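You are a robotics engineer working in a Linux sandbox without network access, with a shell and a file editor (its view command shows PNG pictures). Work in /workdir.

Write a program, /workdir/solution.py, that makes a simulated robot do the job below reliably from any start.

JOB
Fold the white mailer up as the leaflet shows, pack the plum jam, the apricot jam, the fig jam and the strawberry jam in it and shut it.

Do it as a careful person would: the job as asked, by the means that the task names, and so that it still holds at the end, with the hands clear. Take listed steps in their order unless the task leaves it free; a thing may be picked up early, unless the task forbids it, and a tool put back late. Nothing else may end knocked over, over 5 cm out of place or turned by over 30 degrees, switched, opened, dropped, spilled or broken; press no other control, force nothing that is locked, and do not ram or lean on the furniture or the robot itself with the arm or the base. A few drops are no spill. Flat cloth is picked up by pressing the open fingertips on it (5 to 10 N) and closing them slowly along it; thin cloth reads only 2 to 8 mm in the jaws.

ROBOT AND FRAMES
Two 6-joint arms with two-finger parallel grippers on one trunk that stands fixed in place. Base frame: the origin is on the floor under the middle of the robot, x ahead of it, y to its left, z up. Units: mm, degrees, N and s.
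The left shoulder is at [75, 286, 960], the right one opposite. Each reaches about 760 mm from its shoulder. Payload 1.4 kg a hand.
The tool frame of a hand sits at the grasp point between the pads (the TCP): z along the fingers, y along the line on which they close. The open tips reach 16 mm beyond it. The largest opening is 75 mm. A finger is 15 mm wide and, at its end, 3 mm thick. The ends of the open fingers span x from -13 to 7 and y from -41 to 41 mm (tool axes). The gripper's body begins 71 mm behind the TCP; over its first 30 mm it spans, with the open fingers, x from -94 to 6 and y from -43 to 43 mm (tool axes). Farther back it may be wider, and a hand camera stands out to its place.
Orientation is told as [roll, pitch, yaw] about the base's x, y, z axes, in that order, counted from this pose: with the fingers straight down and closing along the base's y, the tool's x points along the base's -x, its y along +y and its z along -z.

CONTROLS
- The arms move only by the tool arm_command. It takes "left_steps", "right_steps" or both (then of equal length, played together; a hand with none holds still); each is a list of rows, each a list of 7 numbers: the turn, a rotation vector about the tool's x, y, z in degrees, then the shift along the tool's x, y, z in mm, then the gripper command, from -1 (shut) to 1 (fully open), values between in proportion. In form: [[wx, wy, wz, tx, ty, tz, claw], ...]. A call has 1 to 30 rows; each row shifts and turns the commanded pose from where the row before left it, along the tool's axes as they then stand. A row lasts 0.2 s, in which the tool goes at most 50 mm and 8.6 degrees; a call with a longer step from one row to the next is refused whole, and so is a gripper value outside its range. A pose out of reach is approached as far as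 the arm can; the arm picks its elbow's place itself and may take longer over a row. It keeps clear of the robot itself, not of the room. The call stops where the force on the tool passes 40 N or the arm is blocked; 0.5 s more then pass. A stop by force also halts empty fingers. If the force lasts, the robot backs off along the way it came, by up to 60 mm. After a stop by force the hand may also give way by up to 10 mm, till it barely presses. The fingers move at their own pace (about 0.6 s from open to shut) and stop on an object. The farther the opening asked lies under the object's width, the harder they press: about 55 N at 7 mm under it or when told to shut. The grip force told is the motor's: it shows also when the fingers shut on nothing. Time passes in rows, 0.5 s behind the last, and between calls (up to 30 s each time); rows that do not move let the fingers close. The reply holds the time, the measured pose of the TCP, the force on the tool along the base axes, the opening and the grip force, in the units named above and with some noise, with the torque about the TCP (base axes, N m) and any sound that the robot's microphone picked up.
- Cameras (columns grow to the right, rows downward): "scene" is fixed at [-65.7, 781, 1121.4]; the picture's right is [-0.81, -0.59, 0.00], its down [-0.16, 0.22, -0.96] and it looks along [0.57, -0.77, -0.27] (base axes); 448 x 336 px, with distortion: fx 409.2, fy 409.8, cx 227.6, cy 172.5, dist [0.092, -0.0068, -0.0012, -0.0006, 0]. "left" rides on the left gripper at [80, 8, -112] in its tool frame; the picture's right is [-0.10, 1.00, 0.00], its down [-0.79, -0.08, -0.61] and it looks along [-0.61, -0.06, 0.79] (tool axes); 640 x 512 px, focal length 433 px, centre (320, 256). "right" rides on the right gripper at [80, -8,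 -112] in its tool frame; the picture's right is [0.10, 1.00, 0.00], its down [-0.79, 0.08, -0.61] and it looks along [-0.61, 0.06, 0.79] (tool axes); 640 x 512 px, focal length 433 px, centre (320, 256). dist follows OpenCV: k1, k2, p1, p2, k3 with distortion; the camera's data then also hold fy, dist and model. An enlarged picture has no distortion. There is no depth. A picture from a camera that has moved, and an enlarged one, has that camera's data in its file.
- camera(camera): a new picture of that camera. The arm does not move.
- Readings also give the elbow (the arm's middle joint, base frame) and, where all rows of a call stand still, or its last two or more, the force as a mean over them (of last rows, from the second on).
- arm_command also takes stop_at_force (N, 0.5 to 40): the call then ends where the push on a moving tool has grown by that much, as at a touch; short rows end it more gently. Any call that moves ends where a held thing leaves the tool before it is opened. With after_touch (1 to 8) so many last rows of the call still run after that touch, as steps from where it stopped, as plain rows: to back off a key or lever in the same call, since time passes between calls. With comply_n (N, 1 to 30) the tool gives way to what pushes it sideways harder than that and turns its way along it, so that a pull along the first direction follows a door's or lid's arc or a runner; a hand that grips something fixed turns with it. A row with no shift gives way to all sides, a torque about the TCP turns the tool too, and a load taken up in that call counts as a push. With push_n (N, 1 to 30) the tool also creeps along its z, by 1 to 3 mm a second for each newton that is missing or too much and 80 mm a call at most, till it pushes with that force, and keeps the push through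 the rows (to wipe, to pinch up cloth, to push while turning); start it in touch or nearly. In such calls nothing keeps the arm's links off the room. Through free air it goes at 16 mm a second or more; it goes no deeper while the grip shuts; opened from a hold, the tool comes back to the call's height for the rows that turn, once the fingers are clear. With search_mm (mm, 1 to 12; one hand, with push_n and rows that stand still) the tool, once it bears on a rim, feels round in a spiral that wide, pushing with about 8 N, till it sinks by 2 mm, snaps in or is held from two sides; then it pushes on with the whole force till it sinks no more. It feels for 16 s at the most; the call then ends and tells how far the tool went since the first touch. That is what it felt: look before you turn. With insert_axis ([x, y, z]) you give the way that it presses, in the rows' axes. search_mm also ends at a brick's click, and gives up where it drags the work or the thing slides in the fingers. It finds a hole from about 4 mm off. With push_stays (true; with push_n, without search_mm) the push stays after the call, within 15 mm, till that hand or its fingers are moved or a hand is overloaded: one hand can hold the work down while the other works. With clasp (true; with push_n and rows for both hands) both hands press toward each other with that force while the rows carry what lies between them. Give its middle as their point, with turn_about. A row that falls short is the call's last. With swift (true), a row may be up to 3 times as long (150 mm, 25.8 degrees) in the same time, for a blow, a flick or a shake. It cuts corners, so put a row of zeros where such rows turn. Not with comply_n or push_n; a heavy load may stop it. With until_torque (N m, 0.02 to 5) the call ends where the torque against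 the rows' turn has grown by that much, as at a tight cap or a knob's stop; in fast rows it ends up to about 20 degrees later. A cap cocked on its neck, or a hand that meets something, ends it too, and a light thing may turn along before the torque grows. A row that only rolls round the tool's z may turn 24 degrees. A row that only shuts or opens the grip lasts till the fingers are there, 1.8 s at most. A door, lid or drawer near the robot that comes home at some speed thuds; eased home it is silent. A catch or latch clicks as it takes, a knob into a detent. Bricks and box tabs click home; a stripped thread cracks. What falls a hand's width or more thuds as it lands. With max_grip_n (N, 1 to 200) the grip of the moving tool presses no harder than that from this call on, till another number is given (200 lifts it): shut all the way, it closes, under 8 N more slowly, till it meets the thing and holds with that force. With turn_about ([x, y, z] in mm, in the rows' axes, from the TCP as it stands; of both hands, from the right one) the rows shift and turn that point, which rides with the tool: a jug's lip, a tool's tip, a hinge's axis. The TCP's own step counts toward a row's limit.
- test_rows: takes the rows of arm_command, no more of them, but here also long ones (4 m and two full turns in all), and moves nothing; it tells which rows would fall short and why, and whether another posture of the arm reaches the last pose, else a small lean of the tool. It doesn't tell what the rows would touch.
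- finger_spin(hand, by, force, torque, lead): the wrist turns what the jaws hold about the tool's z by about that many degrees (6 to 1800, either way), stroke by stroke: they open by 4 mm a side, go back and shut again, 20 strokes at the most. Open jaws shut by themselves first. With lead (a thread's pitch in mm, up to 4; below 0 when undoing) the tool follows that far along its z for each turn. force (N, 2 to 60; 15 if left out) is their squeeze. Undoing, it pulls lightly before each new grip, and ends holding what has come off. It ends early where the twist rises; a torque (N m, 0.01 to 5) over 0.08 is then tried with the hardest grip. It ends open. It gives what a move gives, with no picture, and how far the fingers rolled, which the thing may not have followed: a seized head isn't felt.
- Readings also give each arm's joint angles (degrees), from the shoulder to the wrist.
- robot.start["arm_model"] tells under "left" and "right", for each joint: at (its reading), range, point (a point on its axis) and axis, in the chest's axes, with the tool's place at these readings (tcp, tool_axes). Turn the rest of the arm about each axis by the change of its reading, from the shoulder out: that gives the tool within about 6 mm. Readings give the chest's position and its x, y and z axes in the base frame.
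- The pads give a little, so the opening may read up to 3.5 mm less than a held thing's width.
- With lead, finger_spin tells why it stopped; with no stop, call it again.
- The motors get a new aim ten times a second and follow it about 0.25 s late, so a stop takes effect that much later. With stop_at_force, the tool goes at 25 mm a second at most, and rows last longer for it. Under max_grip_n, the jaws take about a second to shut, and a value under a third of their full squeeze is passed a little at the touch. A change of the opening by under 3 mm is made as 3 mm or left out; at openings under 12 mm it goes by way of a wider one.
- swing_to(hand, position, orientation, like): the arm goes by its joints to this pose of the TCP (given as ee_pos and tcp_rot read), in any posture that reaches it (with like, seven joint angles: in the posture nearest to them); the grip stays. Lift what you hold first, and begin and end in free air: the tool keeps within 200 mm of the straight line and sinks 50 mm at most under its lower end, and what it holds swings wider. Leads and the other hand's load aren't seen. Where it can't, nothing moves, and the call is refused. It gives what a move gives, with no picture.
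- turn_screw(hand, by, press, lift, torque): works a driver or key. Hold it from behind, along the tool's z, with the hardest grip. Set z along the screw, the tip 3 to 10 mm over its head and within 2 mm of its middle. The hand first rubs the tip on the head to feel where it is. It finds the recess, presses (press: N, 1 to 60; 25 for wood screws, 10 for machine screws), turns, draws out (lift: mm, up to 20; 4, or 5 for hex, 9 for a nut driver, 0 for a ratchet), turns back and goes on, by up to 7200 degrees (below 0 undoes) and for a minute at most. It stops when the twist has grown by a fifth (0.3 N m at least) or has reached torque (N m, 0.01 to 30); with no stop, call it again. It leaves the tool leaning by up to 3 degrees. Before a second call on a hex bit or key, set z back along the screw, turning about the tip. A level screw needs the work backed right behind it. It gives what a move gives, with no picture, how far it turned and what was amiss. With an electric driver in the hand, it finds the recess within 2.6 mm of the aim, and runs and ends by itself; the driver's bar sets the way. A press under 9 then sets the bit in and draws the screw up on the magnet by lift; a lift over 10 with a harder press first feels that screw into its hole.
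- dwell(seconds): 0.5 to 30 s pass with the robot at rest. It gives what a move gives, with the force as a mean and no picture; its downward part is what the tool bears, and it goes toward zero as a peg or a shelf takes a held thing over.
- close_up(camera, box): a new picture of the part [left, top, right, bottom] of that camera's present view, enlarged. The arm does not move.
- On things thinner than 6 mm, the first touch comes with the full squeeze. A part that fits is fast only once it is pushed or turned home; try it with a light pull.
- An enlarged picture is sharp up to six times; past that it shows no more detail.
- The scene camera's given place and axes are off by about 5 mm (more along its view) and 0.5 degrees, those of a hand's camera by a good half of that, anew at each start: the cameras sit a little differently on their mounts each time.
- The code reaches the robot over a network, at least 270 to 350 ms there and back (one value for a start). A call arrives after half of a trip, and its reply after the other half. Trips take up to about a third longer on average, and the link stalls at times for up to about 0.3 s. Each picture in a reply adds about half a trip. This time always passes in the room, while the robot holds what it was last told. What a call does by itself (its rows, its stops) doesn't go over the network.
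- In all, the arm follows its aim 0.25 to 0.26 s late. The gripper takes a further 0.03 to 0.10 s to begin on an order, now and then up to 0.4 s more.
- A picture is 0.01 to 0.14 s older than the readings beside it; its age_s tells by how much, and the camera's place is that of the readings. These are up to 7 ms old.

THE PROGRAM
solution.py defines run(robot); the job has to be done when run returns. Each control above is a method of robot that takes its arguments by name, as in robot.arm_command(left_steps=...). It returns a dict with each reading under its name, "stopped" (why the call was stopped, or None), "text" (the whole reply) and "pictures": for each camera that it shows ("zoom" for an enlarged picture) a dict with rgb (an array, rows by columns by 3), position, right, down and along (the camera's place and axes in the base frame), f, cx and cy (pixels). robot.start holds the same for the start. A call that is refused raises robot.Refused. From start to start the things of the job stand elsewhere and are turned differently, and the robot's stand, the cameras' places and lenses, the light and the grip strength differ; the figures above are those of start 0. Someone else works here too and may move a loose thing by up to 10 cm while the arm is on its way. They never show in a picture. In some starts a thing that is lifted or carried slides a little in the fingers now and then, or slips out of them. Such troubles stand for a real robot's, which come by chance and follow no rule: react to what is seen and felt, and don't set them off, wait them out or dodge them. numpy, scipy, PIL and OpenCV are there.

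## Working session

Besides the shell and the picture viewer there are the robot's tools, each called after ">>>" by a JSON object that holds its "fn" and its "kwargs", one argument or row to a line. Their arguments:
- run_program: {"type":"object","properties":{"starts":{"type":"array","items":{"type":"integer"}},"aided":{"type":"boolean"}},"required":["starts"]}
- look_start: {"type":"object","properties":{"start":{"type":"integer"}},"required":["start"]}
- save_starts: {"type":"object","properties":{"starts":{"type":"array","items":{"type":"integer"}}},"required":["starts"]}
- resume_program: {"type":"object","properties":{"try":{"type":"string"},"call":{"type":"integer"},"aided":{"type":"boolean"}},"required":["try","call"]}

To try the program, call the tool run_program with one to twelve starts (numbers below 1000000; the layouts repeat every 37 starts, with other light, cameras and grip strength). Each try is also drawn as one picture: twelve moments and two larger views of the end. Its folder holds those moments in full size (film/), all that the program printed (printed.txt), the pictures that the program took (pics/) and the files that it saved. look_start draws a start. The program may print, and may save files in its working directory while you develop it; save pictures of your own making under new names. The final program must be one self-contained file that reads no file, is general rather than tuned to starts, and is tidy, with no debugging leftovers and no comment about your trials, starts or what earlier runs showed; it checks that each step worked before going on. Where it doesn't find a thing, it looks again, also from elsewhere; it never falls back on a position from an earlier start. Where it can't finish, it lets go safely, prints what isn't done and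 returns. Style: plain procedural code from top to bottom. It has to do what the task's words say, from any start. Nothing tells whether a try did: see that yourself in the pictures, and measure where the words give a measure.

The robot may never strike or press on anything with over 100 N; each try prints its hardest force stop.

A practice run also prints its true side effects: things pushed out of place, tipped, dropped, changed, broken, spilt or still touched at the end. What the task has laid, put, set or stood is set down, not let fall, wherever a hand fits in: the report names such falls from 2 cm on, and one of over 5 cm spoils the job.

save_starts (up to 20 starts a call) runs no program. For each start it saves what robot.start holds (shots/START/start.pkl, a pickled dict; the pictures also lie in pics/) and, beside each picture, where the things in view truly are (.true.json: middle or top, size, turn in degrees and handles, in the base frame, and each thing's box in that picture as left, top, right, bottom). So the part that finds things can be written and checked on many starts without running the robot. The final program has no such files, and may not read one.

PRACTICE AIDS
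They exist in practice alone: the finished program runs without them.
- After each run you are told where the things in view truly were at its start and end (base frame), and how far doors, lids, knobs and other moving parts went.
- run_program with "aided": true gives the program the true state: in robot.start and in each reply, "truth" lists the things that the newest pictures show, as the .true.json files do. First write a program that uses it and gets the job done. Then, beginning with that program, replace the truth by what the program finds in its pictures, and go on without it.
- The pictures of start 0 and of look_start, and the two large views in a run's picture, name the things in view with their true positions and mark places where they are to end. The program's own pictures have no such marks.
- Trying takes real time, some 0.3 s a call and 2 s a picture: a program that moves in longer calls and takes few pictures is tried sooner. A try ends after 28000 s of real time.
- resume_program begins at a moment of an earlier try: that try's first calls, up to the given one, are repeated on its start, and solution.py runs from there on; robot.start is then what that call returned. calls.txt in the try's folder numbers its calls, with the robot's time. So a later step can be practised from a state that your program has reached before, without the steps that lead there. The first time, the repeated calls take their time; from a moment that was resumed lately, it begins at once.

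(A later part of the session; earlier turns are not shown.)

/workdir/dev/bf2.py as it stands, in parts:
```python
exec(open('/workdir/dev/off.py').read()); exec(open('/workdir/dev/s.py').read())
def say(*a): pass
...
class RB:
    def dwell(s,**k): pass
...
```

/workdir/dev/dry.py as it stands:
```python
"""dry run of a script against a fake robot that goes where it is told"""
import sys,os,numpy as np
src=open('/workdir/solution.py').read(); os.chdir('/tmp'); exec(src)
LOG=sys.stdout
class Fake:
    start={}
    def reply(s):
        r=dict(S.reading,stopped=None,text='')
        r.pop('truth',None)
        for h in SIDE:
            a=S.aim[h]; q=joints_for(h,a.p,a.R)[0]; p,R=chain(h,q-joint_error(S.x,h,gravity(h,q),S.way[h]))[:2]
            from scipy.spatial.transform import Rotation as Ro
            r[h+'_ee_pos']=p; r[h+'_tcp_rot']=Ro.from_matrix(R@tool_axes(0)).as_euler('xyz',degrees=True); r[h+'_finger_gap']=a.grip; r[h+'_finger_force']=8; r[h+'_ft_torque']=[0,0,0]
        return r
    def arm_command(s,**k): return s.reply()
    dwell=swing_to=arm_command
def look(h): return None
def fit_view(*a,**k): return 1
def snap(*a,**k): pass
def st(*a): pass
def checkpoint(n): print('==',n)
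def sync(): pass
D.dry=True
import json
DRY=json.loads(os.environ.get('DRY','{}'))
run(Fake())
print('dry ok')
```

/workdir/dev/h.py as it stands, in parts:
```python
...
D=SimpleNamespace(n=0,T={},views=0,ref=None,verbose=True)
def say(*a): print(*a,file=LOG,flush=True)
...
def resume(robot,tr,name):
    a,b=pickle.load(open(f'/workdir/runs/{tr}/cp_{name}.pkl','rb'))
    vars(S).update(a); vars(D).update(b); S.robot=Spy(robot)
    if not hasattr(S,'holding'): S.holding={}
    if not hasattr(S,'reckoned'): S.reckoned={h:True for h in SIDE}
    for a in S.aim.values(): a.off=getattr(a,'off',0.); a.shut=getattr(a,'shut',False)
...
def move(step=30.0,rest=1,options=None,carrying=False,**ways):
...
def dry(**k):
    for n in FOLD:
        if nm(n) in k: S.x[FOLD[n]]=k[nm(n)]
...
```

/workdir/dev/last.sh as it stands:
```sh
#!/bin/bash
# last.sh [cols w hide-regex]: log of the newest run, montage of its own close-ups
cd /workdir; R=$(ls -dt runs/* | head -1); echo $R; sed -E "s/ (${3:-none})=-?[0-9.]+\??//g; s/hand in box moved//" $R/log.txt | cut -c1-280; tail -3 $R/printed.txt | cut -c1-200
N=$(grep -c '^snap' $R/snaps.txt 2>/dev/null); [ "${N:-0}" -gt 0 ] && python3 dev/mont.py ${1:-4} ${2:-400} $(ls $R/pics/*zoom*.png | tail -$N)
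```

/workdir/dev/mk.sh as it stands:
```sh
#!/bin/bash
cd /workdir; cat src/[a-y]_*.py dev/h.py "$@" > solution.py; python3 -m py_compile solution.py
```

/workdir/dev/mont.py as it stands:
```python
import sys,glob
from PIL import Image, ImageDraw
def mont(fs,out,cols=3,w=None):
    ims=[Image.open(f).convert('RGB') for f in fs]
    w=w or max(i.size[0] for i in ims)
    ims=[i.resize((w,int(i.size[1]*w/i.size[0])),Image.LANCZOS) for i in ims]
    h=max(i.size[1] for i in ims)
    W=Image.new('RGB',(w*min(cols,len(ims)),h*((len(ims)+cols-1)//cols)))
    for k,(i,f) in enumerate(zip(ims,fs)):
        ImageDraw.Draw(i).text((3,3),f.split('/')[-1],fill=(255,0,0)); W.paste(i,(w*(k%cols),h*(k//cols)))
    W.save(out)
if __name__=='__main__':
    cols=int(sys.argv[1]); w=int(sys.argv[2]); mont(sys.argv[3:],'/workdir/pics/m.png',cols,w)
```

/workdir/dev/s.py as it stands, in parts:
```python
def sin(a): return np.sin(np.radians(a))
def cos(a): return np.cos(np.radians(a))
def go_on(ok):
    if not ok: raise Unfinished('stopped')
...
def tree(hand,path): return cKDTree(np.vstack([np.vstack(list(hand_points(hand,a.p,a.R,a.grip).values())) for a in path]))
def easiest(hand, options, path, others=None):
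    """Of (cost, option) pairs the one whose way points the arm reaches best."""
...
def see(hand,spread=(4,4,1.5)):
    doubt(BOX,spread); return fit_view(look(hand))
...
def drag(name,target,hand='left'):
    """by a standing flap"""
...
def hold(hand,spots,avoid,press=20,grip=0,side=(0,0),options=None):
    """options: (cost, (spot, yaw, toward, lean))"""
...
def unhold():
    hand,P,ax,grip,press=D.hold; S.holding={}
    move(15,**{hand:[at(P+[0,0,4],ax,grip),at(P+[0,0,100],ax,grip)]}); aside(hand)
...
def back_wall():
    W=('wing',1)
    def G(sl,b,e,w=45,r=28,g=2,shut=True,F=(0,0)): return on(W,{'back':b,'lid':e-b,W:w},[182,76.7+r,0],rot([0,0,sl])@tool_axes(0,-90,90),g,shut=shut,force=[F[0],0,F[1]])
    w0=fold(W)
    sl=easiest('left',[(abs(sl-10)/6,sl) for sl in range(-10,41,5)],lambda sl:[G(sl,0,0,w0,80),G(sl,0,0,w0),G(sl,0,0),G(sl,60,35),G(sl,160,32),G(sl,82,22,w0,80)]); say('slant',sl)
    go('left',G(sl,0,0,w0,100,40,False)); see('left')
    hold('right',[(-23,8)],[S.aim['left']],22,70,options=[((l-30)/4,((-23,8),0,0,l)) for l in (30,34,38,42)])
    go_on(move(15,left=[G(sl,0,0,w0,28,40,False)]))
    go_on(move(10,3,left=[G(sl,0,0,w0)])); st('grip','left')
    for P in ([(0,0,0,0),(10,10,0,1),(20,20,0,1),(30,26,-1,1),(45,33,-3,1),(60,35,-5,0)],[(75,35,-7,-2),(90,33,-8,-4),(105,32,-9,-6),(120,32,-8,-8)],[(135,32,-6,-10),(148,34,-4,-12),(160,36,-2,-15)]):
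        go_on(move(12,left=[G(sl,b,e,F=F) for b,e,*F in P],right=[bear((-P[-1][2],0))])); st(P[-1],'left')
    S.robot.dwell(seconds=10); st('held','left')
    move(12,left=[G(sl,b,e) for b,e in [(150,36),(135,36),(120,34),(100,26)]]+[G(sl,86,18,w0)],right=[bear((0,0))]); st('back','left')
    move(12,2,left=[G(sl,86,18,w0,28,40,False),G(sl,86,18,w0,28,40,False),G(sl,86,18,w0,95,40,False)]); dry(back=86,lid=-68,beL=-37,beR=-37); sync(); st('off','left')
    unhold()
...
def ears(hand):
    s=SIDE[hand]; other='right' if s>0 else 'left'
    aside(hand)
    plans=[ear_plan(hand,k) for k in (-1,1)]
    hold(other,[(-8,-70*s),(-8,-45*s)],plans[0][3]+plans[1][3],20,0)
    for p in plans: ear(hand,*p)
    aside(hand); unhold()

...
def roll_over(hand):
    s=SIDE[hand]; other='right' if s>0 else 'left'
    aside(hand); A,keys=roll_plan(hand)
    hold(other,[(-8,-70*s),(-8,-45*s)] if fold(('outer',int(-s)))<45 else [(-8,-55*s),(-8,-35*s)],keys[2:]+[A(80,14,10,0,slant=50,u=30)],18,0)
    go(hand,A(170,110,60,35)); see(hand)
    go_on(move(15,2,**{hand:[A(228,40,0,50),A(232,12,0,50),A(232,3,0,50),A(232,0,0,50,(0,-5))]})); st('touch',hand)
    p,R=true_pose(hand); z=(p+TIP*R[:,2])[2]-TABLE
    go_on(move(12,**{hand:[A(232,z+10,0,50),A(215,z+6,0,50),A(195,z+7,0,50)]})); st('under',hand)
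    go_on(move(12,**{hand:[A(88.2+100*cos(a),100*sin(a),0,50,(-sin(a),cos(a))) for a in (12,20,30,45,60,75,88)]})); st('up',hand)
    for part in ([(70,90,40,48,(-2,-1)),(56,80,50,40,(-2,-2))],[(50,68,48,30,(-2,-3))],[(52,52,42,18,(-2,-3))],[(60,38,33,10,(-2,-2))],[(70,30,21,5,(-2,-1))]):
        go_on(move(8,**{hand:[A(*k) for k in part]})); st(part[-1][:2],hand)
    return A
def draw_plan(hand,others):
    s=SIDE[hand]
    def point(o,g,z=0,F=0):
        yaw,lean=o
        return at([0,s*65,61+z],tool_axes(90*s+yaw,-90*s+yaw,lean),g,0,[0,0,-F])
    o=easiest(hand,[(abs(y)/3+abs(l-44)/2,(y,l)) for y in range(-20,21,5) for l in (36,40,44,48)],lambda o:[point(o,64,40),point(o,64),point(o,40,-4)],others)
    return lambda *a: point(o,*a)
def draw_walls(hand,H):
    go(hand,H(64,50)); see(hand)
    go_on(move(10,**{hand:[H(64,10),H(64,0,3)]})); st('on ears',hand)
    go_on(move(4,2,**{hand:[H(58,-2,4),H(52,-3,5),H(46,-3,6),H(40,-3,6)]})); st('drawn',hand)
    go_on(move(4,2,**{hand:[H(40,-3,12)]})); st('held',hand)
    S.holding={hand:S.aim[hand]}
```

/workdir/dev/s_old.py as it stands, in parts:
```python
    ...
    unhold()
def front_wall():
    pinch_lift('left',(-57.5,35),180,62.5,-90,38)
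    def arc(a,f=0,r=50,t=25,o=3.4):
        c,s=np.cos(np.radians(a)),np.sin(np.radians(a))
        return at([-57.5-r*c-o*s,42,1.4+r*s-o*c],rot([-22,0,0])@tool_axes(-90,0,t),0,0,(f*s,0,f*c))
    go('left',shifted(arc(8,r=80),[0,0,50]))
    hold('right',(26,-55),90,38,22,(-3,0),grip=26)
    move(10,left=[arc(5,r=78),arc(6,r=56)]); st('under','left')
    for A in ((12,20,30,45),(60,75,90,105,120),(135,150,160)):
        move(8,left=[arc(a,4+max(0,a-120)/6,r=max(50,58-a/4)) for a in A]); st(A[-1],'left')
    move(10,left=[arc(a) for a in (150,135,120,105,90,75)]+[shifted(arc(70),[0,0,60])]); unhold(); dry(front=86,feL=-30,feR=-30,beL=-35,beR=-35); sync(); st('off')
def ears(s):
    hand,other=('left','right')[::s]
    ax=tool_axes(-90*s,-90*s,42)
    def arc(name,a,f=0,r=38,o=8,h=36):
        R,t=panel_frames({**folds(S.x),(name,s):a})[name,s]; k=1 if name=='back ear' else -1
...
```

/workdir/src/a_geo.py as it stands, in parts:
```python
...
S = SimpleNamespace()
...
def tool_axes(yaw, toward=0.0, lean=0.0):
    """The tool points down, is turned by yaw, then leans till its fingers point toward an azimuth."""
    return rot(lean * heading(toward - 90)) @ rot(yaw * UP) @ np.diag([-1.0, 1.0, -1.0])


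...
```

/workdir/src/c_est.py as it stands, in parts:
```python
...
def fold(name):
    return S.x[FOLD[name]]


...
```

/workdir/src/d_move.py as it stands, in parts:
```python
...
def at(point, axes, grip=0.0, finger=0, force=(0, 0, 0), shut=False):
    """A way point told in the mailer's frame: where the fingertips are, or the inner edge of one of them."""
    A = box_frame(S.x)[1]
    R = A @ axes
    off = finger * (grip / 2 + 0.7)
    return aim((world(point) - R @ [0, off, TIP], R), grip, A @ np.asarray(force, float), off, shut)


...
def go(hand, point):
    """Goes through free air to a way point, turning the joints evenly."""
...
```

```bash
cd /workdir; cat src/c_est.py src/e_find.py
```

```text
# ---------------------------------------------------------------- what is known, and how well
# One vector S.x with its covariance S.P holds, for each arm, how the true joints differ from their readings and
# how the camera sits; then the mailer's place on the table and the angle of each crease.

OFFSET, FLEX, SLACK, LAG, PLAY, MOUNT = (np.arange(a, b) for a, b in ((0, 6), (6, 10), (10, 12), (12, 18), (18, 24), (24, 30)))
ARM = {'left': np.arange(30), 'right': 30 + np.arange(30)}
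BOX = 60 + np.arange(3)
FOLD = {name: 63 + k for k, name in enumerate(CREASES)}
PLAY_SPREAD = 0.22
ARM_SPREAD = np.r_[[1.5, 2, 2, 2, 2, 2], [0.15, 0.3, 0.6, 0.6], [0.4, 0.4], [0.25] + [0.1] * 5, [PLAY_SPREAD] * 6,
                   [2.5, 2, 3, 0.3, 0.3, 0.3]]


def begin_estimate():
    S.x = np.zeros(63 + len(CREASES))
    S.x[BOX] = 420, 200, 0
    S.P = np.diag(np.r_[ARM_SPREAD, ARM_SPREAD, [200, 200, 90], np.zeros(len(CREASES))] ** 2)


def expect(index, value, spread):
    """Replaces what was known about these numbers."""
    S.x[index] = value
    S.P[index, :] = 0
    S.P[:, index] = 0
    S.P[index, index] = np.square(spread)


def doubt(index, spread):
    S.P[index, index] += np.square(spread)


def folds(x):
    return {name: x[k] for name, k in FOLD.items()}


def fold(name):
    return S.x[FOLD[name]]


def box_frame(x):
    return np.array([*x[BOX[:2]], TABLE]), rot(x[BOX[2]] * UP)


def world(point):
    origin, A = box_frame(S.x)
    return origin + np.asarray(point, float) @ A.T


def joint_error(x, hand, load, way):
    """True minus read joint angles, under these gravity torques and after moving this way."""
    a = x[ARM[hand]]
    return (a[OFFSET] + a[PLAY] + a[LAG] * way + np.r_[0, a[FLEX], 0] * load
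            + np.r_[0, 0, 0, a[SLACK], 0] * np.tanh(load / 0.1))


def read_joints(hand):
    roll, pitch, yaw = S.reading[hand + '_tcp_rot']
    R = rot([0, 0, yaw]) @ rot([0, pitch, 0]) @ rot([roll, 0, 0]) @ tool_axes(0)
    return joints_for(hand, np.array(S.reading[hand + '_ee_pos'], float), R)[0]


def true_pose(hand):
    q = read_joints(hand)
    return chain(hand, q + joint_error(S.x, hand, gravity(hand, q), S.way[hand]))[:2]


def gap(hand):
    return S.reading[hand + '_finger_gap']


def update(residuals, prior, free, scale, noise):
    """Moves S.x to where it best explains residuals(x), outliers aside; returns the covariance there."""
    mean, P = prior
    free = free[np.diag(P)[free] > 1e-8]
    for _ in range(2):
        r = residuals(S.x)
        J = np.zeros((len(r), len(mean)))
        for k in free:
            x = S.x.copy()
            x[k] += 0.01
            J[:, k] = (residuals(x) - r) / 0.01
        weighted = J.T / (noise ** 2 * (1 + (r / scale) ** 2))
        posterior = np.linalg.solve(np.eye(len(mean)) + P @ weighted @ J, P)
        S.x = mean + posterior @ weighted @ (J @ (S.x - mean) - r)
    return (posterior + posterior.T) / 2


# ---------------------------------------------------------------- pictures

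FINGER = np.array([(x, y, z) for z, back, thick in ((16, -4, 3), (-11, -23, 7), (-37, -42, 18), (-51, -58, 25), (-62, -75, 25))
                   for x in (back, 6) for y in (0, thick)], float)


def camera_mount(x, hand):
    """The camera's place and its right, down and along axes in the tool's frame."""
    s = SIDE[hand]
    along = np.array([-0.6095, -0.0597 * s, 0.7906])
    right = np.array([-0.0975 * s, 0.9952, 0.0])
    a = x[ARM[hand]][MOUNT]
    return a[:3] + [80, 7.85 * s, -111.45], rot(a[3:]) @ np.column_stack([right, np.cross(along, right), along])


def camera_pose(x, view):
    p, R = chain(view.hand, view.q + joint_error(x, view.hand, view.load, view.way))[:2]
    place, axes = camera_mount(x, view.hand)
    return p + R @ place, R @ axes


def project(view, camera, points):
    local = (points - camera[0]) @ camera[1]
    return view.centre + view.f * local[..., :2] / np.maximum(local[..., 2:], 1.0)


def rays(view, camera, pixels):
    flat = (pixels - view.centre) / view.f
    return np.concatenate([flat, np.ones_like(flat[..., :1])], axis=-1) @ camera[1].T


def sample(image, pixels):
    """The image's values at these pixels, zero beyond its border."""
    pixels = np.float32(pixels)
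    values = cv2.remap(image, pixels.reshape(len(pixels), -1, 2), None, cv2.INTER_LINEAR)
    return values.reshape(pixels.shape[:-1] + image.shape[2:])


def make_view(hand, picture):
    """A hand camera's picture with the arm's state, its log brightness and warmth, and where the gripper is not."""
    q = read_joints(hand)
    logs = np.log(cv2.GaussianBlur(picture['rgb'].astype(np.float32), (0, 0), 0.7) + 12)
    view = SimpleNamespace(hand=hand, q=q, load=gravity(hand, q), way=S.way[hand].copy(), gap=gap(hand), rgb=picture['rgb'],
                           f=picture['f'], centre=np.array([picture['cx'], picture['cy']]) - 0.5,
                           bright=logs.mean(axis=2), warm=logs[..., 0] - logs[..., 2])
    view.clear = np.ones(view.bright.shape, np.float32)
    view.clear[385:] = 0
    for s in (1, -1):
        finger = project(view, camera_mount(S.x, hand), (FINGER + [0, view.gap / 2, 0]) * [1, s, 1])
        for k in range(0, len(FINGER) - 4, 4):
            cv2.fillConvexPoly(view.clear, cv2.convexHull(np.int32(finger[k:k + 8])), 0)
    view.clear = cv2.erode(view.clear, np.ones((15, 15)), borderValue=0)
    return view


def look(hand):
    return make_view(hand, S.robot.camera(camera=hand)['pictures'][hand])


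def fit_fingertips(views):
    """Finds how the camera sits on its gripper from where the open fingertips show in these views."""
    view = views[0]
    grey = np.percentile([v.rgb.mean(axis=2) for v in views], 70, axis=0).astype(np.float32)
    tips = np.array([[5.7, s * (view.gap / 2 + 2), 15.6] for s in (1, -1)])
    seen = []
    for u, v in np.int32(project(view, camera_mount(S.x, view.hand), tips)) - 25:
        patch = cv2.resize(grey[v:v + 60, u:u + 50], None, fx=4, fy=4)
        dark = patch < (np.percentile(patch[-30:], 10) + np.median(patch[:40])) / 2
        labels = cv2.connectedComponents(np.uint8(dark))[1]
        rows, columns = np.nonzero(labels == np.bincount(labels[-8:][dark[-8:]], minlength=1).argmax())
        seen.append([u + columns[rows < rows.min() + 10].mean() / 4 - 0.4, v + rows.min() / 4 - 0.5])
    S.P = update(lambda x: (project(view, camera_mount(x, view.hand), tips) - seen).ravel(),
                 (S.x, S.P), ARM[view.hand][MOUNT], 25, 1.0)


def panel_poses(x):
    origin, A = box_frame(x)
    frames = panel_frames(folds(x))
    return np.array([A @ frames[name][0] for name in PANELS]), np.array([origin + A @ frames[name][1] for name in PANELS])


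def on_panels(poses, panel, points):
    return np.einsum('nij,nj->ni', poses[0][panel], points) + poses[1][panel]


def first_panel(poses, eye, directions):
    """The number of the panel that each ray meets first, or -1."""
    first, nearest = np.full(directions.shape[:-1], -1), np.full(directions.shape[:-1], np.inf)
    for k, (R, t) in enumerate(zip(*poses)):
        start, along = (eye - t) @ R, directions @ R
        depth = -start[2] / np.where(np.abs(along[..., 2]) < 1e-9, 1e-9, along[..., 2])
        cell = np.int32(np.clip((start[:2] + depth[..., None] * along[..., :2] + [130.25, 230.25]) * 2, 0, [859, 919]))
        hit = (RASTER[cell[..., 1], cell[..., 0]] == k) & (depth > 0) & (depth < nearest)
        first[hit], nearest[hit] = k, depth[hit]
    return first


def cardness(view):
    """For each pixel 1 where it looks like white card, -1 where it is coloured, 0 where it is dark or hidden."""
    top = np.percentile(view.bright[view.clear > 0], 90)
    return np.clip((0.27 - view.warm) / 0.1, -1, 1) * np.clip((view.bright - top + 1.0) / 0.3, 0, 1) * view.clear


def table_grid(middle, half, cell):
    steps = np.arange(-half, half + 1e-6, cell)
    x, y = np.meshgrid(middle[0] + steps, middle[1] + steps)
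    return np.dstack([x, y, np.full_like(x, TABLE)])


def search_mailer(views, span, turn):
    """Slides and turns the mailer's shape over the table as the views show it; returns the best pose and its score."""
    cell, half = 4.0, 320.0
    cameras = [camera_pose(S.x, view) for view in views]
    origin = box_frame(S.x)[0]
    grid = table_grid(origin, half + span, cell)
    seen = sum(sample(cardness(view), project(view, camera, grid)) for view, camera in zip(views, cameras))
    shape = np.float32(first_panel(panel_poses(S.x), cameras[0][0], table_grid(origin, half, cell) - cameras[0][0]) >= 0)
    rim = cv2.dilate(shape, np.ones((11, 11))) - shape
    core = cv2.erode(shape, np.ones((11, 11)))
    template = shape - 0.7 * core - rim
    best = (-np.inf,)
    for angle in np.arange(-turn, turn + 1e-6, 3.0):
        M = cv2.getRotationMatrix2D((half / cell, half / cell), -angle, 1)
        scores = cv2.matchTemplate(np.float32(np.clip(seen, -1, 1)), cv2.warpAffine(template, M, template.shape), cv2.TM_CCORR)
        _, score, _, (column, row) = cv2.minMaxLoc(scores)
        best = max(best, (score / np.abs(template).sum(), column * cell - span, row * cell - span, angle))
    return S.x[BOX] + best[1:], best[0]


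def match_edges(view, reach):
    """Finds the mailer's outline against the table within reach pixels of where it should be."""
    camera, poses = camera_pose(S.x, view), panel_poses(S.x)
    panel = EDGES[:, 0].astype(int)
    facing = np.sign(np.sum((camera[0] - poses[1]) * poses[0][:, :, 2], axis=1))
    points = np.c_[EDGES[:, 1:3], facing[panel] * CARD / 2]
    outward = np.c_[EDGES[:, 3:5], np.zeros(len(EDGES))]

    def pixels(local):
        return project(view, camera, on_panels(poses, panel, local))

    at = pixels(points)
    normal = (pixels(points + np.cross(outward, UP)) - at)[:, ::-1] * [1, -1]
    normal /= np.linalg.norm(normal, axis=1, keepdims=True) + 1e-9
    normal *= np.sign(np.sum(normal * (pixels(points + outward) - at), axis=1, keepdims=True))
    middle = pixels(points * [1, 1, 0])
    inside, outside = (first_panel(poses, camera[0], rays(view, camera, middle + d * normal)) for d in (-4, 4))
    use = (inside == panel) & (outside < 0) & (sample(view.clear, at) > 0.99)
    if use.sum() < 10:
        return None
    panel, points, at, normal = panel[use], points[use], at[use], normal[use]
    steps = np.arange(-reach - 3, reach + 6.01, 0.5)
    line = at[:, None] + steps[:, None] * normal[:, None]
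    bright, warm = sample(view.bright, line), sample(view.warm, line)
    white = np.percentile(warm[:, :4], 35)
    card = np.clip(1 - (warm - white - 0.08) / 0.3, 0, 1)
    drop = (card[:, :-4] - card[:, 4:])[:, :-6] * (bright[:, :-10] > np.median(bright[:, :4]) - 0.7)
    k, rows = np.clip(drop.argmax(axis=1), 1, drop.shape[1] - 2), np.arange(len(drop))
    before, peak, after = drop[rows, k - 1], drop[rows, k], drop[rows, k + 1]
    offset = steps[k + 2] + 0.25 * np.clip((before - after) / np.minimum(before - 2 * peak + after, -1e-6), -2, 2)
    found = (peak > 0.2) & (warm[rows, k + 10] > white + 0.2) & (bright[rows, k + 10] > bright[rows, k] - 1.6)
    return SimpleNamespace(panel=panel[found], points=points[found], normal=normal[found], tried=panel,
                           target=(at + offset[:, None] * normal)[found])


def edge_residuals(x, view, edges):
    at = project(view, camera_pose(x, view), on_panels(panel_poses(x), edges.panel, edges.points))
    return np.sum((at - edges.target) * edges.normal, axis=1)


def fit_view(view, reaches=(14, 7, 4), guess=None):
    """Refines the estimate by one view, starting from a guess at the mailer's pose if one is given.

    Returns the share of the outline in view that fits; a view that fits badly changes nothing.
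    """
    prior = (S.x, S.P)
    free = np.r_[ARM[view.hand], BOX, list(FOLD.values())]
    if guess is not None:
        corners = np.array([[u, v, 0.0] for u in (-80, 120) for v in (-120, 120)])

        def corner_pixels(x):
            origin, A = box_frame(x)
            return project(view, camera_pose(x, view), origin + corners @ A.T).ravel()

        S.x = S.x.copy()
        S.x[BOX] = guess
        target = corner_pixels(S.x)
        update(lambda x: corner_pixels(x) - target, prior, free, 1e3, 2.0)
    for reach in reaches:
        edges = match_edges(view, reach)
        if edges is None or len(edges.panel) < 15:
            S.x = prior[0]
            return 0.0
        P = update(lambda x: edge_residuals(x, view, edges), prior, free, max(reach / 3, 1.2), max(reach / 2, 2.5))
    share = np.sum(np.abs(edge_residuals(S.x, view, edges)) < 2) / len(edges.tried)
    S.x, S.P = (S.x, P) if share > 0.25 else prior
    return share


# ---------------------------------------------------------------- finding the blank, and the arms' errors with it

def park(hand):
    s = SIDE[hand]
    move(**{hand: swing(hand, (np.array([290, 480 * s, 970]), tool_axes(20 * s)), 75)})


def outward(hand, point):
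    """The azimuth from the arm's foot to a point."""
    return np.degrees(np.arctan2(point[1] - 300 * SIDE[hand], point[0] - 60))


def calibrate(hand):
    """Looks at the flat blank in several postures."""
    middle = world([20, 0, 0])
    middle[0] = np.clip(middle[0], 380, 450)
    views = []
    if hand == 'left':
        plans = [(0, 0, 0, 300), (80, 0, 15, 240), (60, 90, 25, 240), (0, -90, 25, 240), (-80, 0, 10, 260),
                 (-70, -90, 20, 220), (0, 90, 25, 220), (0, 180, 10, 240), (0, 0, 25, 240)]
    else:
        middle[1] = min(middle[1] - 50, 200)
        plans = [(0, 0, 20, 300), (-90, 0, 30, 240), (-90, 0, 42, 220), (-50, 20, 35, 240), (50, -20, 35, 240), (90, 0, 38, 240)]
    azimuth = outward(hand, middle)
    for yaw, toward, lean, distance in plans:
        for nearer in range(0, 200, 20):
            pose = view_pose(middle - nearer * heading(azimuth), distance, tool_axes(azimuth + yaw, azimuth + toward, lean))
            if margin(hand, *pose) > 4:
                move(rest=2, **{hand: swing(hand, pose, 75)})
                views.append(look(hand))
                if len(views) == 1:
                    fit_view(views[0], (20, 10, 6, 4), search_mailer(views, 60, 9)[0])
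                else:
                    fit_view(views[-1], (24, 14, 7, 4))
                break
    fit_fingertips(views)
```

```bash
cd /workdir; python3 - <<'EOF'
s=open('dev/s.py').read()
s+='''
def front_wall():
    def P(o,a,F=0,r=48,up=0):
        return at([-57.5-r*cos(a)-2*sin(a),-25,1.4+r*sin(a)-1.4*cos(a)+up],tool_axes(*o),0,0,[F*sin(a),0,F*cos(a)])
    keys=lambda o:[P(o,50,up=60),P(o,50),P(o,110),P(o,165)]
    o=easiest('right',[(abs(l-25)/4+abs(t)/10,(y,t,l)) for y in (-90,0,90) for t in (0,15,30,45) for l in (15,25,35)],keys)
    hold('left',[(42,55),(85,50)],keys(o),20,0)
    go('right',P(o,50,up=60)); see('right')
    go_on(move(12,right=[P(o,50),P(o,75,1),P(o,100,3),P(o,120,4),P(o,135,5)])); st(135,'right')
    for a,F in ((145,6),(153,8),(160,10),(163,13),(163,16)):
        go_on(move(6,4,right=[P(o,a,F)])); st((a,F),'right')
    S.robot.dwell(seconds=3); st('held','right')
    move(12,right=[P(o,150,3),P(o,120),P(o,90),P(o,60),P(o,60,up=60)]); dry(front=90); sync(); st('off')
    unhold()
'''
s=s.replace("[(135,32,-6,-10),(148,34,-4,-12),(160,36,-2,-15)]):","[(135,32,-6,-10),(148,34,-4,-12),(160,36,-2,-15)],[(166,38,-1,-18)],[(170,38,-1,-20)]):")
s=s.replace("S.robot.dwell(seconds=10); st('held','left')","for _ in range(3): S.robot.dwell(seconds=3); st('held','left')")
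open('dev/s.py','w').write(s)
EOF
cat > dev/e8.py <<'EOF'
def run(robot):
    resume(robot,'043_start35','front'); sync()
    try:
        drag(('wing',1),(390,160,22)); checkpoint('b2')
        front_wall(); snap(130); checkpoint('front')
        back_wall(); snap(130); checkpoint('back')
    except Unfinished as e: say('UNFINISHED',e)
EOF
dev/mk.sh dev/s.py dev/e8.py;  python3 dev/dry.py 2>&1 | tail -20 | cut -c1-200
```

```text
   easiest (-1, -10) margin 23 room 97
drag (-1, -10)
== b2
   easiest (90, 0, 25) margin 45 room 65
   easiest ((85, 50), -34, -54, 10) margin 36 room 12
== front
   easiest 10 margin 19 room 37
slant 10
   easiest ((-23, 8), 0, 0, 30) margin 35 room 28
== back
dry ok
```

>>> {"fn": "resume_program", "kwargs": {
  "try": "043_start35",
  "call": 157,
  "aided": true
}}

```text
start 35: the program ran to its end; ended at 618 s after 42 calls; force stops 0; side effects: none; picture: runs/057_start35/film.png
truly, at the start (base frame, mm): white mailer middle [388.0, 149.0, 771.0], turned -86.0 degrees; plum jam middle [497.0, -108.0, 799.0], turned -120.0 degrees; white mailer inside top [392.0, 149.0, 773.0], turned -86.0 degrees; apricot jam middle [443.0, -167.0, 799.0], turned -144.0 degrees; fig jam middle [502.0, -221.0, 799.0], turned -120.0 degrees; strawberry jam middle [556.0, -162.0, 799.0], turned -144.0 degrees; white mailer front wall middle [300.0, 142.0, 771.0], turned to 0.0 degrees (shut 90.0, open 0.0); white mailer right front ear middle [309.0, 32.0, 771.0], turned to -0.0 degrees (shut 90.0, open 0.0); white mailer right inner wall middle [402.0, -40.0, 771.0], turned to 0.0 degrees (shut 90.0, open 0.0); white mailer right wall top middle [400.0, -6.0, 771.0], turned to 0.0 degrees (shut 90.0, open 0.0); white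 mailer right outer wall middle [397.0, 29.0, 771.0], turned to -0.0 degrees (shut 90.0, open 0.0); jam tray middle [499.0, -164.0, 776.0], turned -132.0 degrees; white mailer left front ear middle [293.0, 252.0, 771.0], turned to -0.0 degrees (shut 90.0, open 0.0); white mailer left outer wall middle [379.0, 268.0, 771.0], turned to -0.0 degrees (shut 90.0, open 0.0); white mailer back wall middle [477.0, 155.0, 771.0], turned to -0.0 degrees (shut 90.0, open 0.0); white mailer right back ear middle [484.0, 45.0, 771.0], turned to 0.0 degrees (shut 90.0, open 0.0)
truly, at the end (base frame, mm): white mailer middle [391.0, 152.0, 771.0], turned -68.0 degrees; plum jam middle [497.0, -108.0, 799.0], turned -120.0 degrees; white mailer inside top [395.0, 153.0, 773.0], turned -68.0 degrees; apricot jam middle [443.0, -167.0, 799.0], turned -144.0 degrees; fig jam middle [502.0, -221.0, 799.0], turned -120.0 degrees; strawberry jam middle [556.0, -162.0, 799.0], turned -144.0 degrees; white mailer left lid wing middle [461.0, 265.0, 873.0], turned to 86.1 degrees (shut 90.0, open 0.0); white mailer tuck flap middle [533.0, 209.0, 892.0], turned to 101.6 degrees (shut 90.0, open 0.0); white mailer lid middle [496.0, 194.0, 851.0], turned to -70.1 degrees (shut 90.0, open 0.0); white mailer left back ear middle [421.0, 277.0, 801.0], turned to -39.8 degrees (shut 90.0, open 0.0); white mailer back wall middle [445.0, 174.0, 803.0], turned to 87.5 degrees (shut 90.0, open 0.0); white mailer right lid wing middle [519.0, 121.0, 874.0], turned to 91.5 degrees (shut 90.0, open 0.0); white mailer left outer wall middle [346.0, 263.0, 772.0], turned to 0.1 degrees (shut 90.0, open 0.0); white mailer left wall top middle [333.0, 295.0, 772.0], turned to -0.0 degrees (shut 90.0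, open 0.0); white mailer left inner wall middle [321.0, 325.0, 783.0], turned to 20.9 degrees (shut 90.0, open 0.0); white mailer right front ear middle [359.0, 26.0, 800.0], turned to -39.2 degrees (shut 90.0, open 0.0)
truly, parts that move: white mailer front wall turns from 90 (shut) to 0 (open) degrees: 0 at the start, 0 to 161.3 on the way, 83.6 at the end; white mailer right front ear turns from 90 (shut) to 0 (open) degrees: -0 at the start, -73.3 to 0.7 on the way, -39.2 at the end; white mailer right inner wall turns from 90 (shut) to 0 (open) degrees: 0 at the start, 0 to 21.3 on the way, 21 at the end; white mailer right wall top turns from 90 (shut) to 0 (open) degrees: 0 at the start, -0.1 to 0.1 on the way, 0 at the end; white mailer right outer wall turns from 90 (shut) to 0 (open) degrees: -0 at the start, -0 to 0.3 on the way, 0 at the end; white mailer left front ear turns from 90 (shut) to 0 (open) degrees: -0 at the start, -73.3 to 0.8 on the way, -39.2 at the end; white mailer left outer wall turns from 90 (shut) to 0 (open) degrees: -0 at the start, -0.7 to 0.1 on the way, 0.1 at the end; white mailer back wall turns from 90 (shut) to 0 (open) degrees: -0 at the start, -0 to 160.9 on the way, 87.5 at the end
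```

```bash
cd /workdir; dev/last.sh 2 500 'iR|iL|wL|wR|tuck' | grep -v near
```

```text
runs/057_start35
   easiest (-1, -10) margin 23 room 97
drag (-1, -10)
159 fit l 0.84  [-5.6  2.   0.3] box [365.1 190.1  65.5] true [368. 181.  65.]
161 grip l [186.8  77.9  18.2] e [ 0.8  1.2 -3.8] F [ 0.3 -1.8  0.8] g 2.2 50 front=83? feR=-6? feL=-6 B[367. 181.  65.]
162 dragged l [ 170.3 -106.4   24. ] e [-0.5  1.  -0. ] F [-1.1  3.  -0.6] g 2.2 31 front=83? feR=-6? feL=-6 B[389. 151.  22.] tilt1 z774.0
163 off front=83? feR=-6? feL=-6 B[389. 151.  22.]
== checkpoint b2 call 163
   easiest (90, 0, 25) margin 45 room 63
   easiest ((85, 50), -34, -54, 10) margin 36 room 12
165 hold l [78.8 54.  -1.6] e [-6.2  4.  -4.4] F [ 1.3 -0.3 21.4] g 0.0 37 front=83 feR=-6? feL=-6 B[389. 151.  22.]
169 fit r 0.59  [-3.   2.   0.2] box [389.  159.8  22.5] true [389. 151.  22.]
170 135 r [-23.  -24.8  35.5] e [ 2.   0.2 -0.8] F [-3.7 -1.5  0.7] g 0.0 36 front=135 feR=-6 feL=-6 B[389. 151.  22.]
171 (145, 6) r [-19.5 -25.1  30.2] e [-0.1 -0.1  0.1] F [-5.1 -2.4  5. ] g 0.0 36 front=142 feR=-12 feL=-12 B[389. 151.  22.]
172 (153, 8) r [-17.3 -25.   25.6] e [-1.6 -0.   1.2] F [-6.  -1.4  9.8] g 0.0 36 front=146 feR=-20 feL=-20 B[389. 151.  22.]
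173 (160, 10) r [-15.9 -25.4  21.9] e [-2.8 -0.4  2.8] F [-7.4  0.9 14.6] g 0.0 36 front=149 feR=-28 feL=-28 B[389. 151.  22.]
174 (163, 13) r [-14.9 -25.3  18.9] e [-2.7 -0.3  2.2] F [-6.1 -0.1 18. ] g 0.0 36 front=152 feR=-39 feL=-39 B[389. 151.  22.]
175 (163, 16) r [-12.5 -25.3  14.2] e [-0.3 -0.3 -2.6] F [-4.2  0.5 13.6] g 0.0 36 front=159 feR=-62 feL=-62 B[389. 151.  22.]
176 held r [-12.5 -25.3  14.2] e [-0.3 -0.3 -2.6] F [-4.2  0.5 13.6] g 0.0 36 front=161 feR=-73 feL=-73 B[389. 151.  22.]
177 off front=96 feR=-39 feL=-39 B[389. 151.  22.]
== checkpoint front call 180
   easiest 10 margin 18 room 37
slant 10
182 fit l 0.86  [-1.7  1.   1. ] box [390.7 159.9  22.3] true [389. 151.  22.]
   easiest ((-23, 8), 0, 0, 30) margin 35 room 27
184 hold r [-30.9   3.6  -5.9] e [-7.9 -4.4 -8.7] F [-2.4 -1.9 23.7] g 70.0 0 front=84 feR=-39 feL=-39 B[389. 151.  22.]
186 grip l [179.6  78.3  27.7] e [-2.4  1.  -1.7] F [-4.9  1.2  1.3] g 2.2 50 front=84 feR=-39 feL=-39 B[389. 151.  22.]
187 (60, 35, -5, 0) l [125.5  97.3 101.7] e [-2.5  0.8 -5.7] F [ 6.4 -2.2 -3.9] g 2.2 50 front=84 feR=-39 feL=-39 back=52 lid=-14 B[389. 151.  22.]
188 (120, 32, -8, -8) l [ 72.7  98.9 107.8] e [5.  2.4 2.5] F [ 2.6 10.  17.7] g 2.2 50 front=84 feR=-39 feL=-39 back=96 lid=-56 B[390. 152.  23.]
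189 (160, 36, -2, -15) l [33.9 99.8 69.7] e [-2.5  3.3 -5.4] F [ 1.1  7.3 18.5] g 2.2 50 front=84 feR=-39? feL=-39 back=152 beL=-44 lid=-120 B[390. 152.  23.]
190 (166, 38, -1, -18) l [ 28.8 100.9  62.6] e [-3.9  4.4 -7.5] F [ 1.8  2.  18. ] g 2.2 50 front=84 feR=-39? feL=-39 back=160 beL=-71 lid=-127 B[390. 152.  23.]
191 (170, 38, -1, -20) l [ 28.3 100.3  61. ] e [-3.4  3.8 -4.8] F [-3.3 11.2 30. ] g 2.2 50 front=84 feR=-39? feL=-39 back=161 beL=-70 lid=-127 B[390. 152.  23.]
192 held l [ 28.3 100.3  61. ] e [-3.4  3.8 -4.8] F [-3.3 11.2 30. ] g 2.2 50 front=84 feR=-39? feL=-39 back=161 beL=-70 lid=-127 B[390. 152.  23.]
193 held l [ 28.3 100.3  61. ] e [-3.4  3.8 -4.8] F [-3.3 11.2 30. ] g 2.2 50 front=84 feR=-39? feL=-39 back=161 beL=-70 lid=-127 B[390. 152.  23.]
194 held l [ 28.3 100.3  61. ] e [-3.4  3.8 -4.8] F [-3.3 11.2 30. ] g 2.2 50 front=84 feR=-39? feL=-39 back=161 beL=-70 lid=-127 B[390. 152.  23.]
195 back l [107.9  79.5 106.6] e [-3.8  2.2 -3.3] F [-2.3  0.6 -6.3] g 2.2 50 front=84 feR=-39 feL=-39 back=88 beL=-40 lid=-70 B[391. 152.  22.]
196 off l [ 85.7  83.4 172.1] e [-3.1  4.9 -1.5] F [-0.1  0.3 -2.6] g 40.0 0 front=84 feR=-39 feL=-39 back=88 beL=-40 lid=-70 B[391. 152.  22.]
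== checkpoint back call 199
```

View /workdir/pics/m.png

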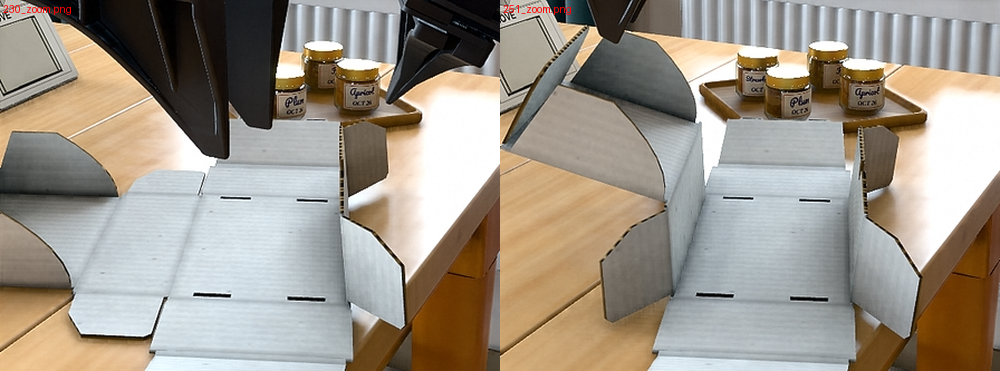

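```bash
cd /workdir; python3 - <<'EOF'
s=open('dev/s.py').read()
s=s.replace(",[(166,38,-1,-18)],[(170,38,-1,-20)]):",",[(166,38,-1,-18)]):")
s=s.replace("for _ in range(3): S.robot.dwell(seconds=3); st('held','left')","S.robot.dwell(seconds=3); st('held','left')")
s=s.replace("""    hold(other,[(-8,-70*s),(-8,-45*s)] if fold(('outer',int(-s)))<45 else [(-8,-55*s),(-8,-35*s)],keys[2:]+[A(80,14,10,0,slant=50,u=30)],18,0)
""","""    avoid=keys[2:]+[A(80,14,10,0,slant=50,u=30)]
    if fold(('outer',int(-s)))<45: draw_walls(other,draw_plan(other,tree(hand,avoid)))
    else: hold(other,[(-8,-55*s),(-8,-35*s)],avoid,18,0)
""")
open('dev/s.py','w').write(s)
EOF
cat > dev/e8.py <<'EOF'
def run(robot):
    resume(robot,'057_start35','back'); sync()
    try:
        drag('front',(395,205,0)); checkpoint('c')
        ears('left'); ears('right'); snap(130); checkpoint('ears')
        D.dec=1; A=roll_over('left'); snap(130); checkpoint('rolled')
    except Unfinished as e: say('UNFINISHED',e)
EOF
dev/mk.sh dev/s.py dev/e8.py;  python3 dev/dry.py 2>&1 | tail -40 | cut -c1-200
```

```text
   easiest (1, 0) margin 29 room 99
drag (1, 0)
== c
   easiest (1, 0, 0, 44) margin 24 room 11
   easiest (1, 15, 0, 40) margin 8 room 13
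   easiest ((-8, -70.0), 83, 53, 20) margin 18 room 44
   near 212 {'l body-iL': 5}
   easiest (-1, 0, 0, 44) margin 45 room 20
   easiest (-1, -10, 5, 44) margin 32 room 12
   easiest ((-8, 70.0), -34, -4, 10) margin 43 room 13
   near 236 {'r tray': 2}
== ears
   easiest (1, 15, 0) margin 19 room 11
   easiest (20, 44) margin 5 room 31
== rolled
dry ok
```

>>> {"fn": "resume_program", "kwargs": {
  "try": "057_start35",
  "call": 199,
  "aided": true
}}

```text
start 35: the program ran to its end; ended at 822 s after 74 calls; force stops 0; side effects: jam box left side is still touched; jam box left inner is still touched; jam box right back ear is still touched; picture: runs/058_start35/film.png
truly, at the start (base frame, mm): white mailer middle [388.0, 149.0, 771.0], turned -86.0 degrees; plum jam middle [497.0, -108.0, 799.0], turned -120.0 degrees; white mailer inside top [392.0, 149.0, 773.0], turned -86.0 degrees; apricot jam middle [443.0, -167.0, 799.0], turned -144.0 degrees; fig jam middle [502.0, -221.0, 799.0], turned -120.0 degrees; strawberry jam middle [556.0, -162.0, 799.0], turned -144.0 degrees; white mailer front wall middle [300.0, 142.0, 771.0], turned to 0.0 degrees (shut 90.0, open 0.0); white mailer right front ear middle [309.0, 32.0, 771.0], turned to -0.0 degrees (shut 90.0, open 0.0); white mailer right inner wall middle [402.0, -40.0, 771.0], turned to 0.0 degrees (shut 90.0, open 0.0); white mailer right wall top middle [400.0, -6.0, 771.0], turned to 0.0 degrees (shut 90.0, open 0.0); white mailer right outer wall middle [397.0, 29.0, 771.0], turned to -0.0 degrees (shut 90.0, open 0.0); jam tray middle [499.0, -164.0, 776.0], turned -132.0 degrees; white mailer left front ear middle [293.0, 252.0, 771.0], turned to -0.0 degrees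 (shut 90.0, open 0.0); white mailer left outer wall middle [379.0, 268.0, 771.0], turned to -0.0 degrees (shut 90.0, open 0.0); white mailer back wall middle [477.0, 155.0, 771.0], turned to -0.0 degrees (shut 90.0, open 0.0); white mailer right back ear middle [484.0, 45.0, 771.0], turned to 0.0 degrees (shut 90.0, open 0.0)
truly, at the end (base frame, mm): white mailer middle [400.0, 194.0, 771.0], turned -79.0 degrees; plum jam middle [497.0, -108.0, 799.0], turned -120.0 degrees; white mailer inside top [404.0, 195.0, 773.0], turned -79.0 degrees; apricot jam middle [443.0, -167.0, 799.0], turned -144.0 degrees; fig jam middle [502.0, -221.0, 799.0], turned -120.0 degrees; white mailer left inner wall middle [386.0, 266.0, 812.0], turned to 132.4 degrees (shut 90.0, open 0.0); white mailer left outer wall middle [384.0, 280.0, 803.0], turned to 90.4 degrees (shut 90.0, open 0.0); white mailer left wall top middle [384.0, 279.0, 838.0], turned to 26.5 degrees (shut 90.0, open 0.0); white mailer left front ear middle [350.0, 271.0, 804.0], turned to 89.9 degrees (shut 90.0, open 0.0); white mailer left back ear middle [415.0, 282.0, 801.0], turned to 91.3 degrees (shut 90.0, open 0.0); white mailer right back ear middle [446.0, 117.0, 801.0], turned to 92.8 degrees (shut 90.0, open 0.0); white mailer right front ear middle [381.0, 104.0, 804.0], turned to 91.1 degrees (shut 90.0, open 0.0); white mailer right outer wall middle [422.0, 76.0, 772.0], turned to 0.4 degrees (shut 90.0, open 0.0); white mailer back wall middle [455.0, 204.0, 803.0], turned to 91.5 degrees (shut 90.0, open 0.0); white mailer front wall middle [340.0, 183.0, 803.0], turned to 84.3 degrees (shut 90.0, open 0.0); white mailer right lid wing middle [517.0, 138.0, 870.0], turned to 91.3 degrees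 (shut 90.0, open 0.0)
truly, parts that move: white mailer front wall turns from 90 (shut) to 0 (open) degrees: 0 at the start, 0 to 161.3 on the way, 84.3 at the end; white mailer right front ear turns from 90 (shut) to 0 (open) degrees: -0 at the start, -73.3 to 168.1 on the way, 91.1 at the end; white mailer right inner wall turns from 90 (shut) to 0 (open) degrees: 0 at the start, 0 to 21 on the way, 20.9 at the end; white mailer right wall top turns from 90 (shut) to 0 (open) degrees: 0 at the start, 0 to 0.1 on the way, 0 at the end; white mailer right outer wall turns from 90 (shut) to 0 (open) degrees: -0 at the start, -0 to 0.8 on the way, 0.4 at the end; white mailer left front ear turns from 90 (shut) to 0 (open) degrees: -0 at the start, -73.3 to 166.7 on the way, 89.9 at the end; white mailer left outer wall turns from 90 (shut) to 0 (open) degrees: -0 at the start, -0.7 to 90.4 on the way, 90.4 at the end; white mailer back wall turns from 90 (shut) to 0 (open) degrees: -0 at the start, -0 to 160.9 on the way, 91.5 at the end
```

```bash
cd /workdir; dev/last.sh 2 500 'iR|wL|wR|tuck|lid' | grep -v -E 'near|easiest| (45|90|behind) ' | sed -E 's/ e \[[^]]*\]//'
```

```text
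runs/058_start35
drag (1, 0)
201 fit l 0.47  [ 3.7 -1.3 -0.5] box [389.3 161.2  22.3] true [391. 152.  22.]
203 grip l [-61.4 -27.4  22.2] F [ 0.7 -1.5  0.8] g 2.2 49 front=90 feR=-39 feL=-39 back=86 beR=-44 beL=-40? iL=21? B[388. 149.  20.]
204 dragged l [-45.8  33.4  22.4] F [ 1.1 -1.3 -0.4] g 2.2 31 front=89 feR=-39 feL=-39 back=85 beR=-44 beL=-40? iL=21? B[392. 191.  -1.]
205 off front=89 feR=-39 feL=-39 back=85 beR=-44 beL=-40? iL=21? B[393. 191.  -1.]
== checkpoint c call 205
208 hold r [-14.  -75.4  -4.6] F [-0.6 -1.  20.4] g 0.0 39 front=89 feR=-39 feL=-39 back=85 beR=-44 beL=-40? iL=21? B[393. 191.  -1.]
210 fit l 0.96  [ 3.5 -0.2 -0.6] box [388.1 200.2  -0.6] true [393. 191.  -1.]
214 133 l [-69.6  56.2  35.7] F [ 1.2  1.1 -1. ] g 38.1 0 front=81 feR=-39 feL=165 back=85 beR=-44 tL=-2 beL=-40? iL=17? B[393. 191.  -1.]
215 pinch l [-57.2  59.3  33.6] F [ 1.6  1.8 -1.1] g 11.5 0 front=82 feR=-39 feL=167 back=85 beR=-44 tL=-2 beL=-40? iL=17? B[392. 191.  -1.]
216 off front=82 feR=-39 feL=93 back=85 beR=-44 tL=-2 beL=-40? iL=17 B[392. 191.  -1.]
218 fit l 0.89  [-4.5 -0.4 -0.5] box [392.2 200.4  -0.4] true [392. 191.  -1.]
222 133 l [59.8 63.2 40.4] F [ 0.3  1.5 -1. ] g 38.6 0 front=82 feR=-39 feL=93 back=82 beR=-44 beL=146 iL=17? B[392. 191.  -1.]
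   !! 223 stopped in row 7 (left hand): the held thing left the tool; the commanded pose is now the measured one
224 pinch l [50.8 58.4 40.3] F [-0.9  7.3  1.9] g 9.0 39 front=82 feR=-39 feL=93 back=91 beR=-44 beL=172 iL=17? B[390. 187.   2.] tilt1 z772.0
225 off front=82 feR=-39 feL=93? back=82 beR=-44 beL=98 iL=17 B[390. 186.   2.]
233 hold l [-13.8  70.7  -0.8] F [ 0.3 -0.6 16.7] g 0.0 38 front=83 feR=-39 feL=78 back=82 beR=-44? beL=91 iL=17 B[390. 186.   2.]
235 fit r 0.54  [ 2.6  1.7 -0.3] box [388.6 193.8   2.5] true [390. 186.   2.]
239 133 r [-68.  -51.4  41.2] F [-1.3 -1.9  1.2] g 37.8 0 front=76 feR=154 feL=76 back=82 beR=-44? beL=91 iL=17 B[391. 187.   3.]
240 pinch r [-57.1 -53.3  38.8] F [0.4 0.3 0. ] g 11.2 1 front=84 feR=168 feL=76 back=82 beR=-44? beL=91 iL=17 B[391. 187.   3.]
241 off front=84 feR=93 feL=76 back=82 beR=-44? beL=91 iL=17 B[391. 187.   3.]
243 fit r 0.58  [-4.   2.5  2.2] box [392.7 193.2   3.8] true [391. 187.   3.]
247 133 r [ 74.2 -59.9  49.4] F [-2.2 -5.1 -0.2] g 37.8 0 front=84 feR=93 feL=76 back=80 beR=132 beL=91 iL=17? B[399. 193.   9.]
   !! 248 stopped in row 6 (right hand): the held thing left the tool; the commanded pose is now the measured one
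249 pinch r [ 74.6 -59.2  45.3] F [-0.4 -4.7  2.9] g 11.2 3 front=84 feR=93 feL=76 back=88 beR=163 beL=91 iL=17? B[401. 195.  11.]
250 off front=84 feR=93? feL=76 back=86 beR=93 beL=91 iL=17 B[401. 195.  11.]
== checkpoint ears call 256
259 fit r 0.78  [ 3.3 -1.8  1.1] box [400.  202.   11.5] true [401. 195.  11.]
260 on ears r [ -1.  -65.6  59.2] F [-3.7 -3.4  5.1] g 64.4 0 front=84.7 feR=91.2 feL=76.1? back=85.4 beR=94.8 beL=91.0 iL=17.2? B[401. 195.  11.]
261 drawn r [ -0.5 -65.4  55.4] F [-1.4 -1.4  7. ] g 40.0 0 front=84.7 feR=91.2 feL=76.1? back=92.4 beR=91.8 beL=91.0 iL=17.2? B[400. 194.  10.]
262 held r [ -1.  -66.2  53. ] F [-2.4 -1.4 12.2] g 40.0 0 front=84.7 feR=91.2 feL=76.1? back=92.4 beR=91.8 beL=91.0 iL=17.2? B[400. 194.  10.]
264 fit l 0.36  [-1.2 -3.9  0.7] box [394.6 204.7   9.8] true [400. 194.  10.]
265 touch l [  1.  234.1  -0.8] F [-1.4 -1.8  6.3] g 0.0 38 front=84.7 feR=91.2 feL=76.1? back=92.4 beR=91.8 beL=91.0? iL=17.2 B[400. 194.  10.]
266 under l [ -1.8 195.7   5.4] F [-0.3  0.1  0.2] g 0.0 39 front=84.7 feR=91.2 feL=76.1? back=92.4 beR=91.9 beL=91.0? iL=22.5 B[400. 194.  10.]
267 up l [-1.5 93.  98.8] F [1.7 2.8 0.1] g 0.0 38 front=84.7? feR=91.2 feL=86.3 oL=71.3 back=92.4 beR=91.9 tL=7.2 beL=91.0 iL=34.5 B[400. 194.  10.]
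268 (56, 80) l [-4.  71.7 66.5] F [0.1 0.7 1.9] g 49.8 1 front=84.7? feR=91.2 feL=90.3 oL=90.4 back=92.4 beR=91.9 tL=14.4 beL=91.0 iL=50.3 B[400. 194.  10.]
269 (50, 68) l [-3.8 69.3 55.8] F [1.4 1.3 2.1] g 49.6 0 front=84.7? feR=91.2 feL=90.4 oL=90.4 back=92.4 beR=91.9 tL=19.6 beL=91.0 iL=71.8 B[400. 194.  10.]
270 (52, 52) l [-3.6 66.5 46.1] F [-0.6 -0.3  1.3] g 41.7 0 front=84.1 feR=91.2 feL=90.8 oL=90.4 back=91.8 beR=92.0 tL=18.6 beL=92.5 iL=96.2 B[400. 194.  10.]
271 (60, 38) l [-2.7 70.4 34.1] F [-1.8 -0.6  0.7] g 33.9 1 front=84.1 feR=91.1 feL=91.2 oL=89.7 back=91.6 beR=92.3 tL=15.6 beL=93.5 iL=123.0 B[400. 194.  10.]
272 (70, 30) l [-1.9 75.7 29.8] F [ 0.3 -0.4  4.5] g 19.6 5 front=84.3 feR=91.1 feL=89.9 oL=90.4 back=91.5 beR=92.7 tL=25.9 beL=91.3 iL=132.8 B[400. 194.  11.]
== checkpoint rolled call 273
```

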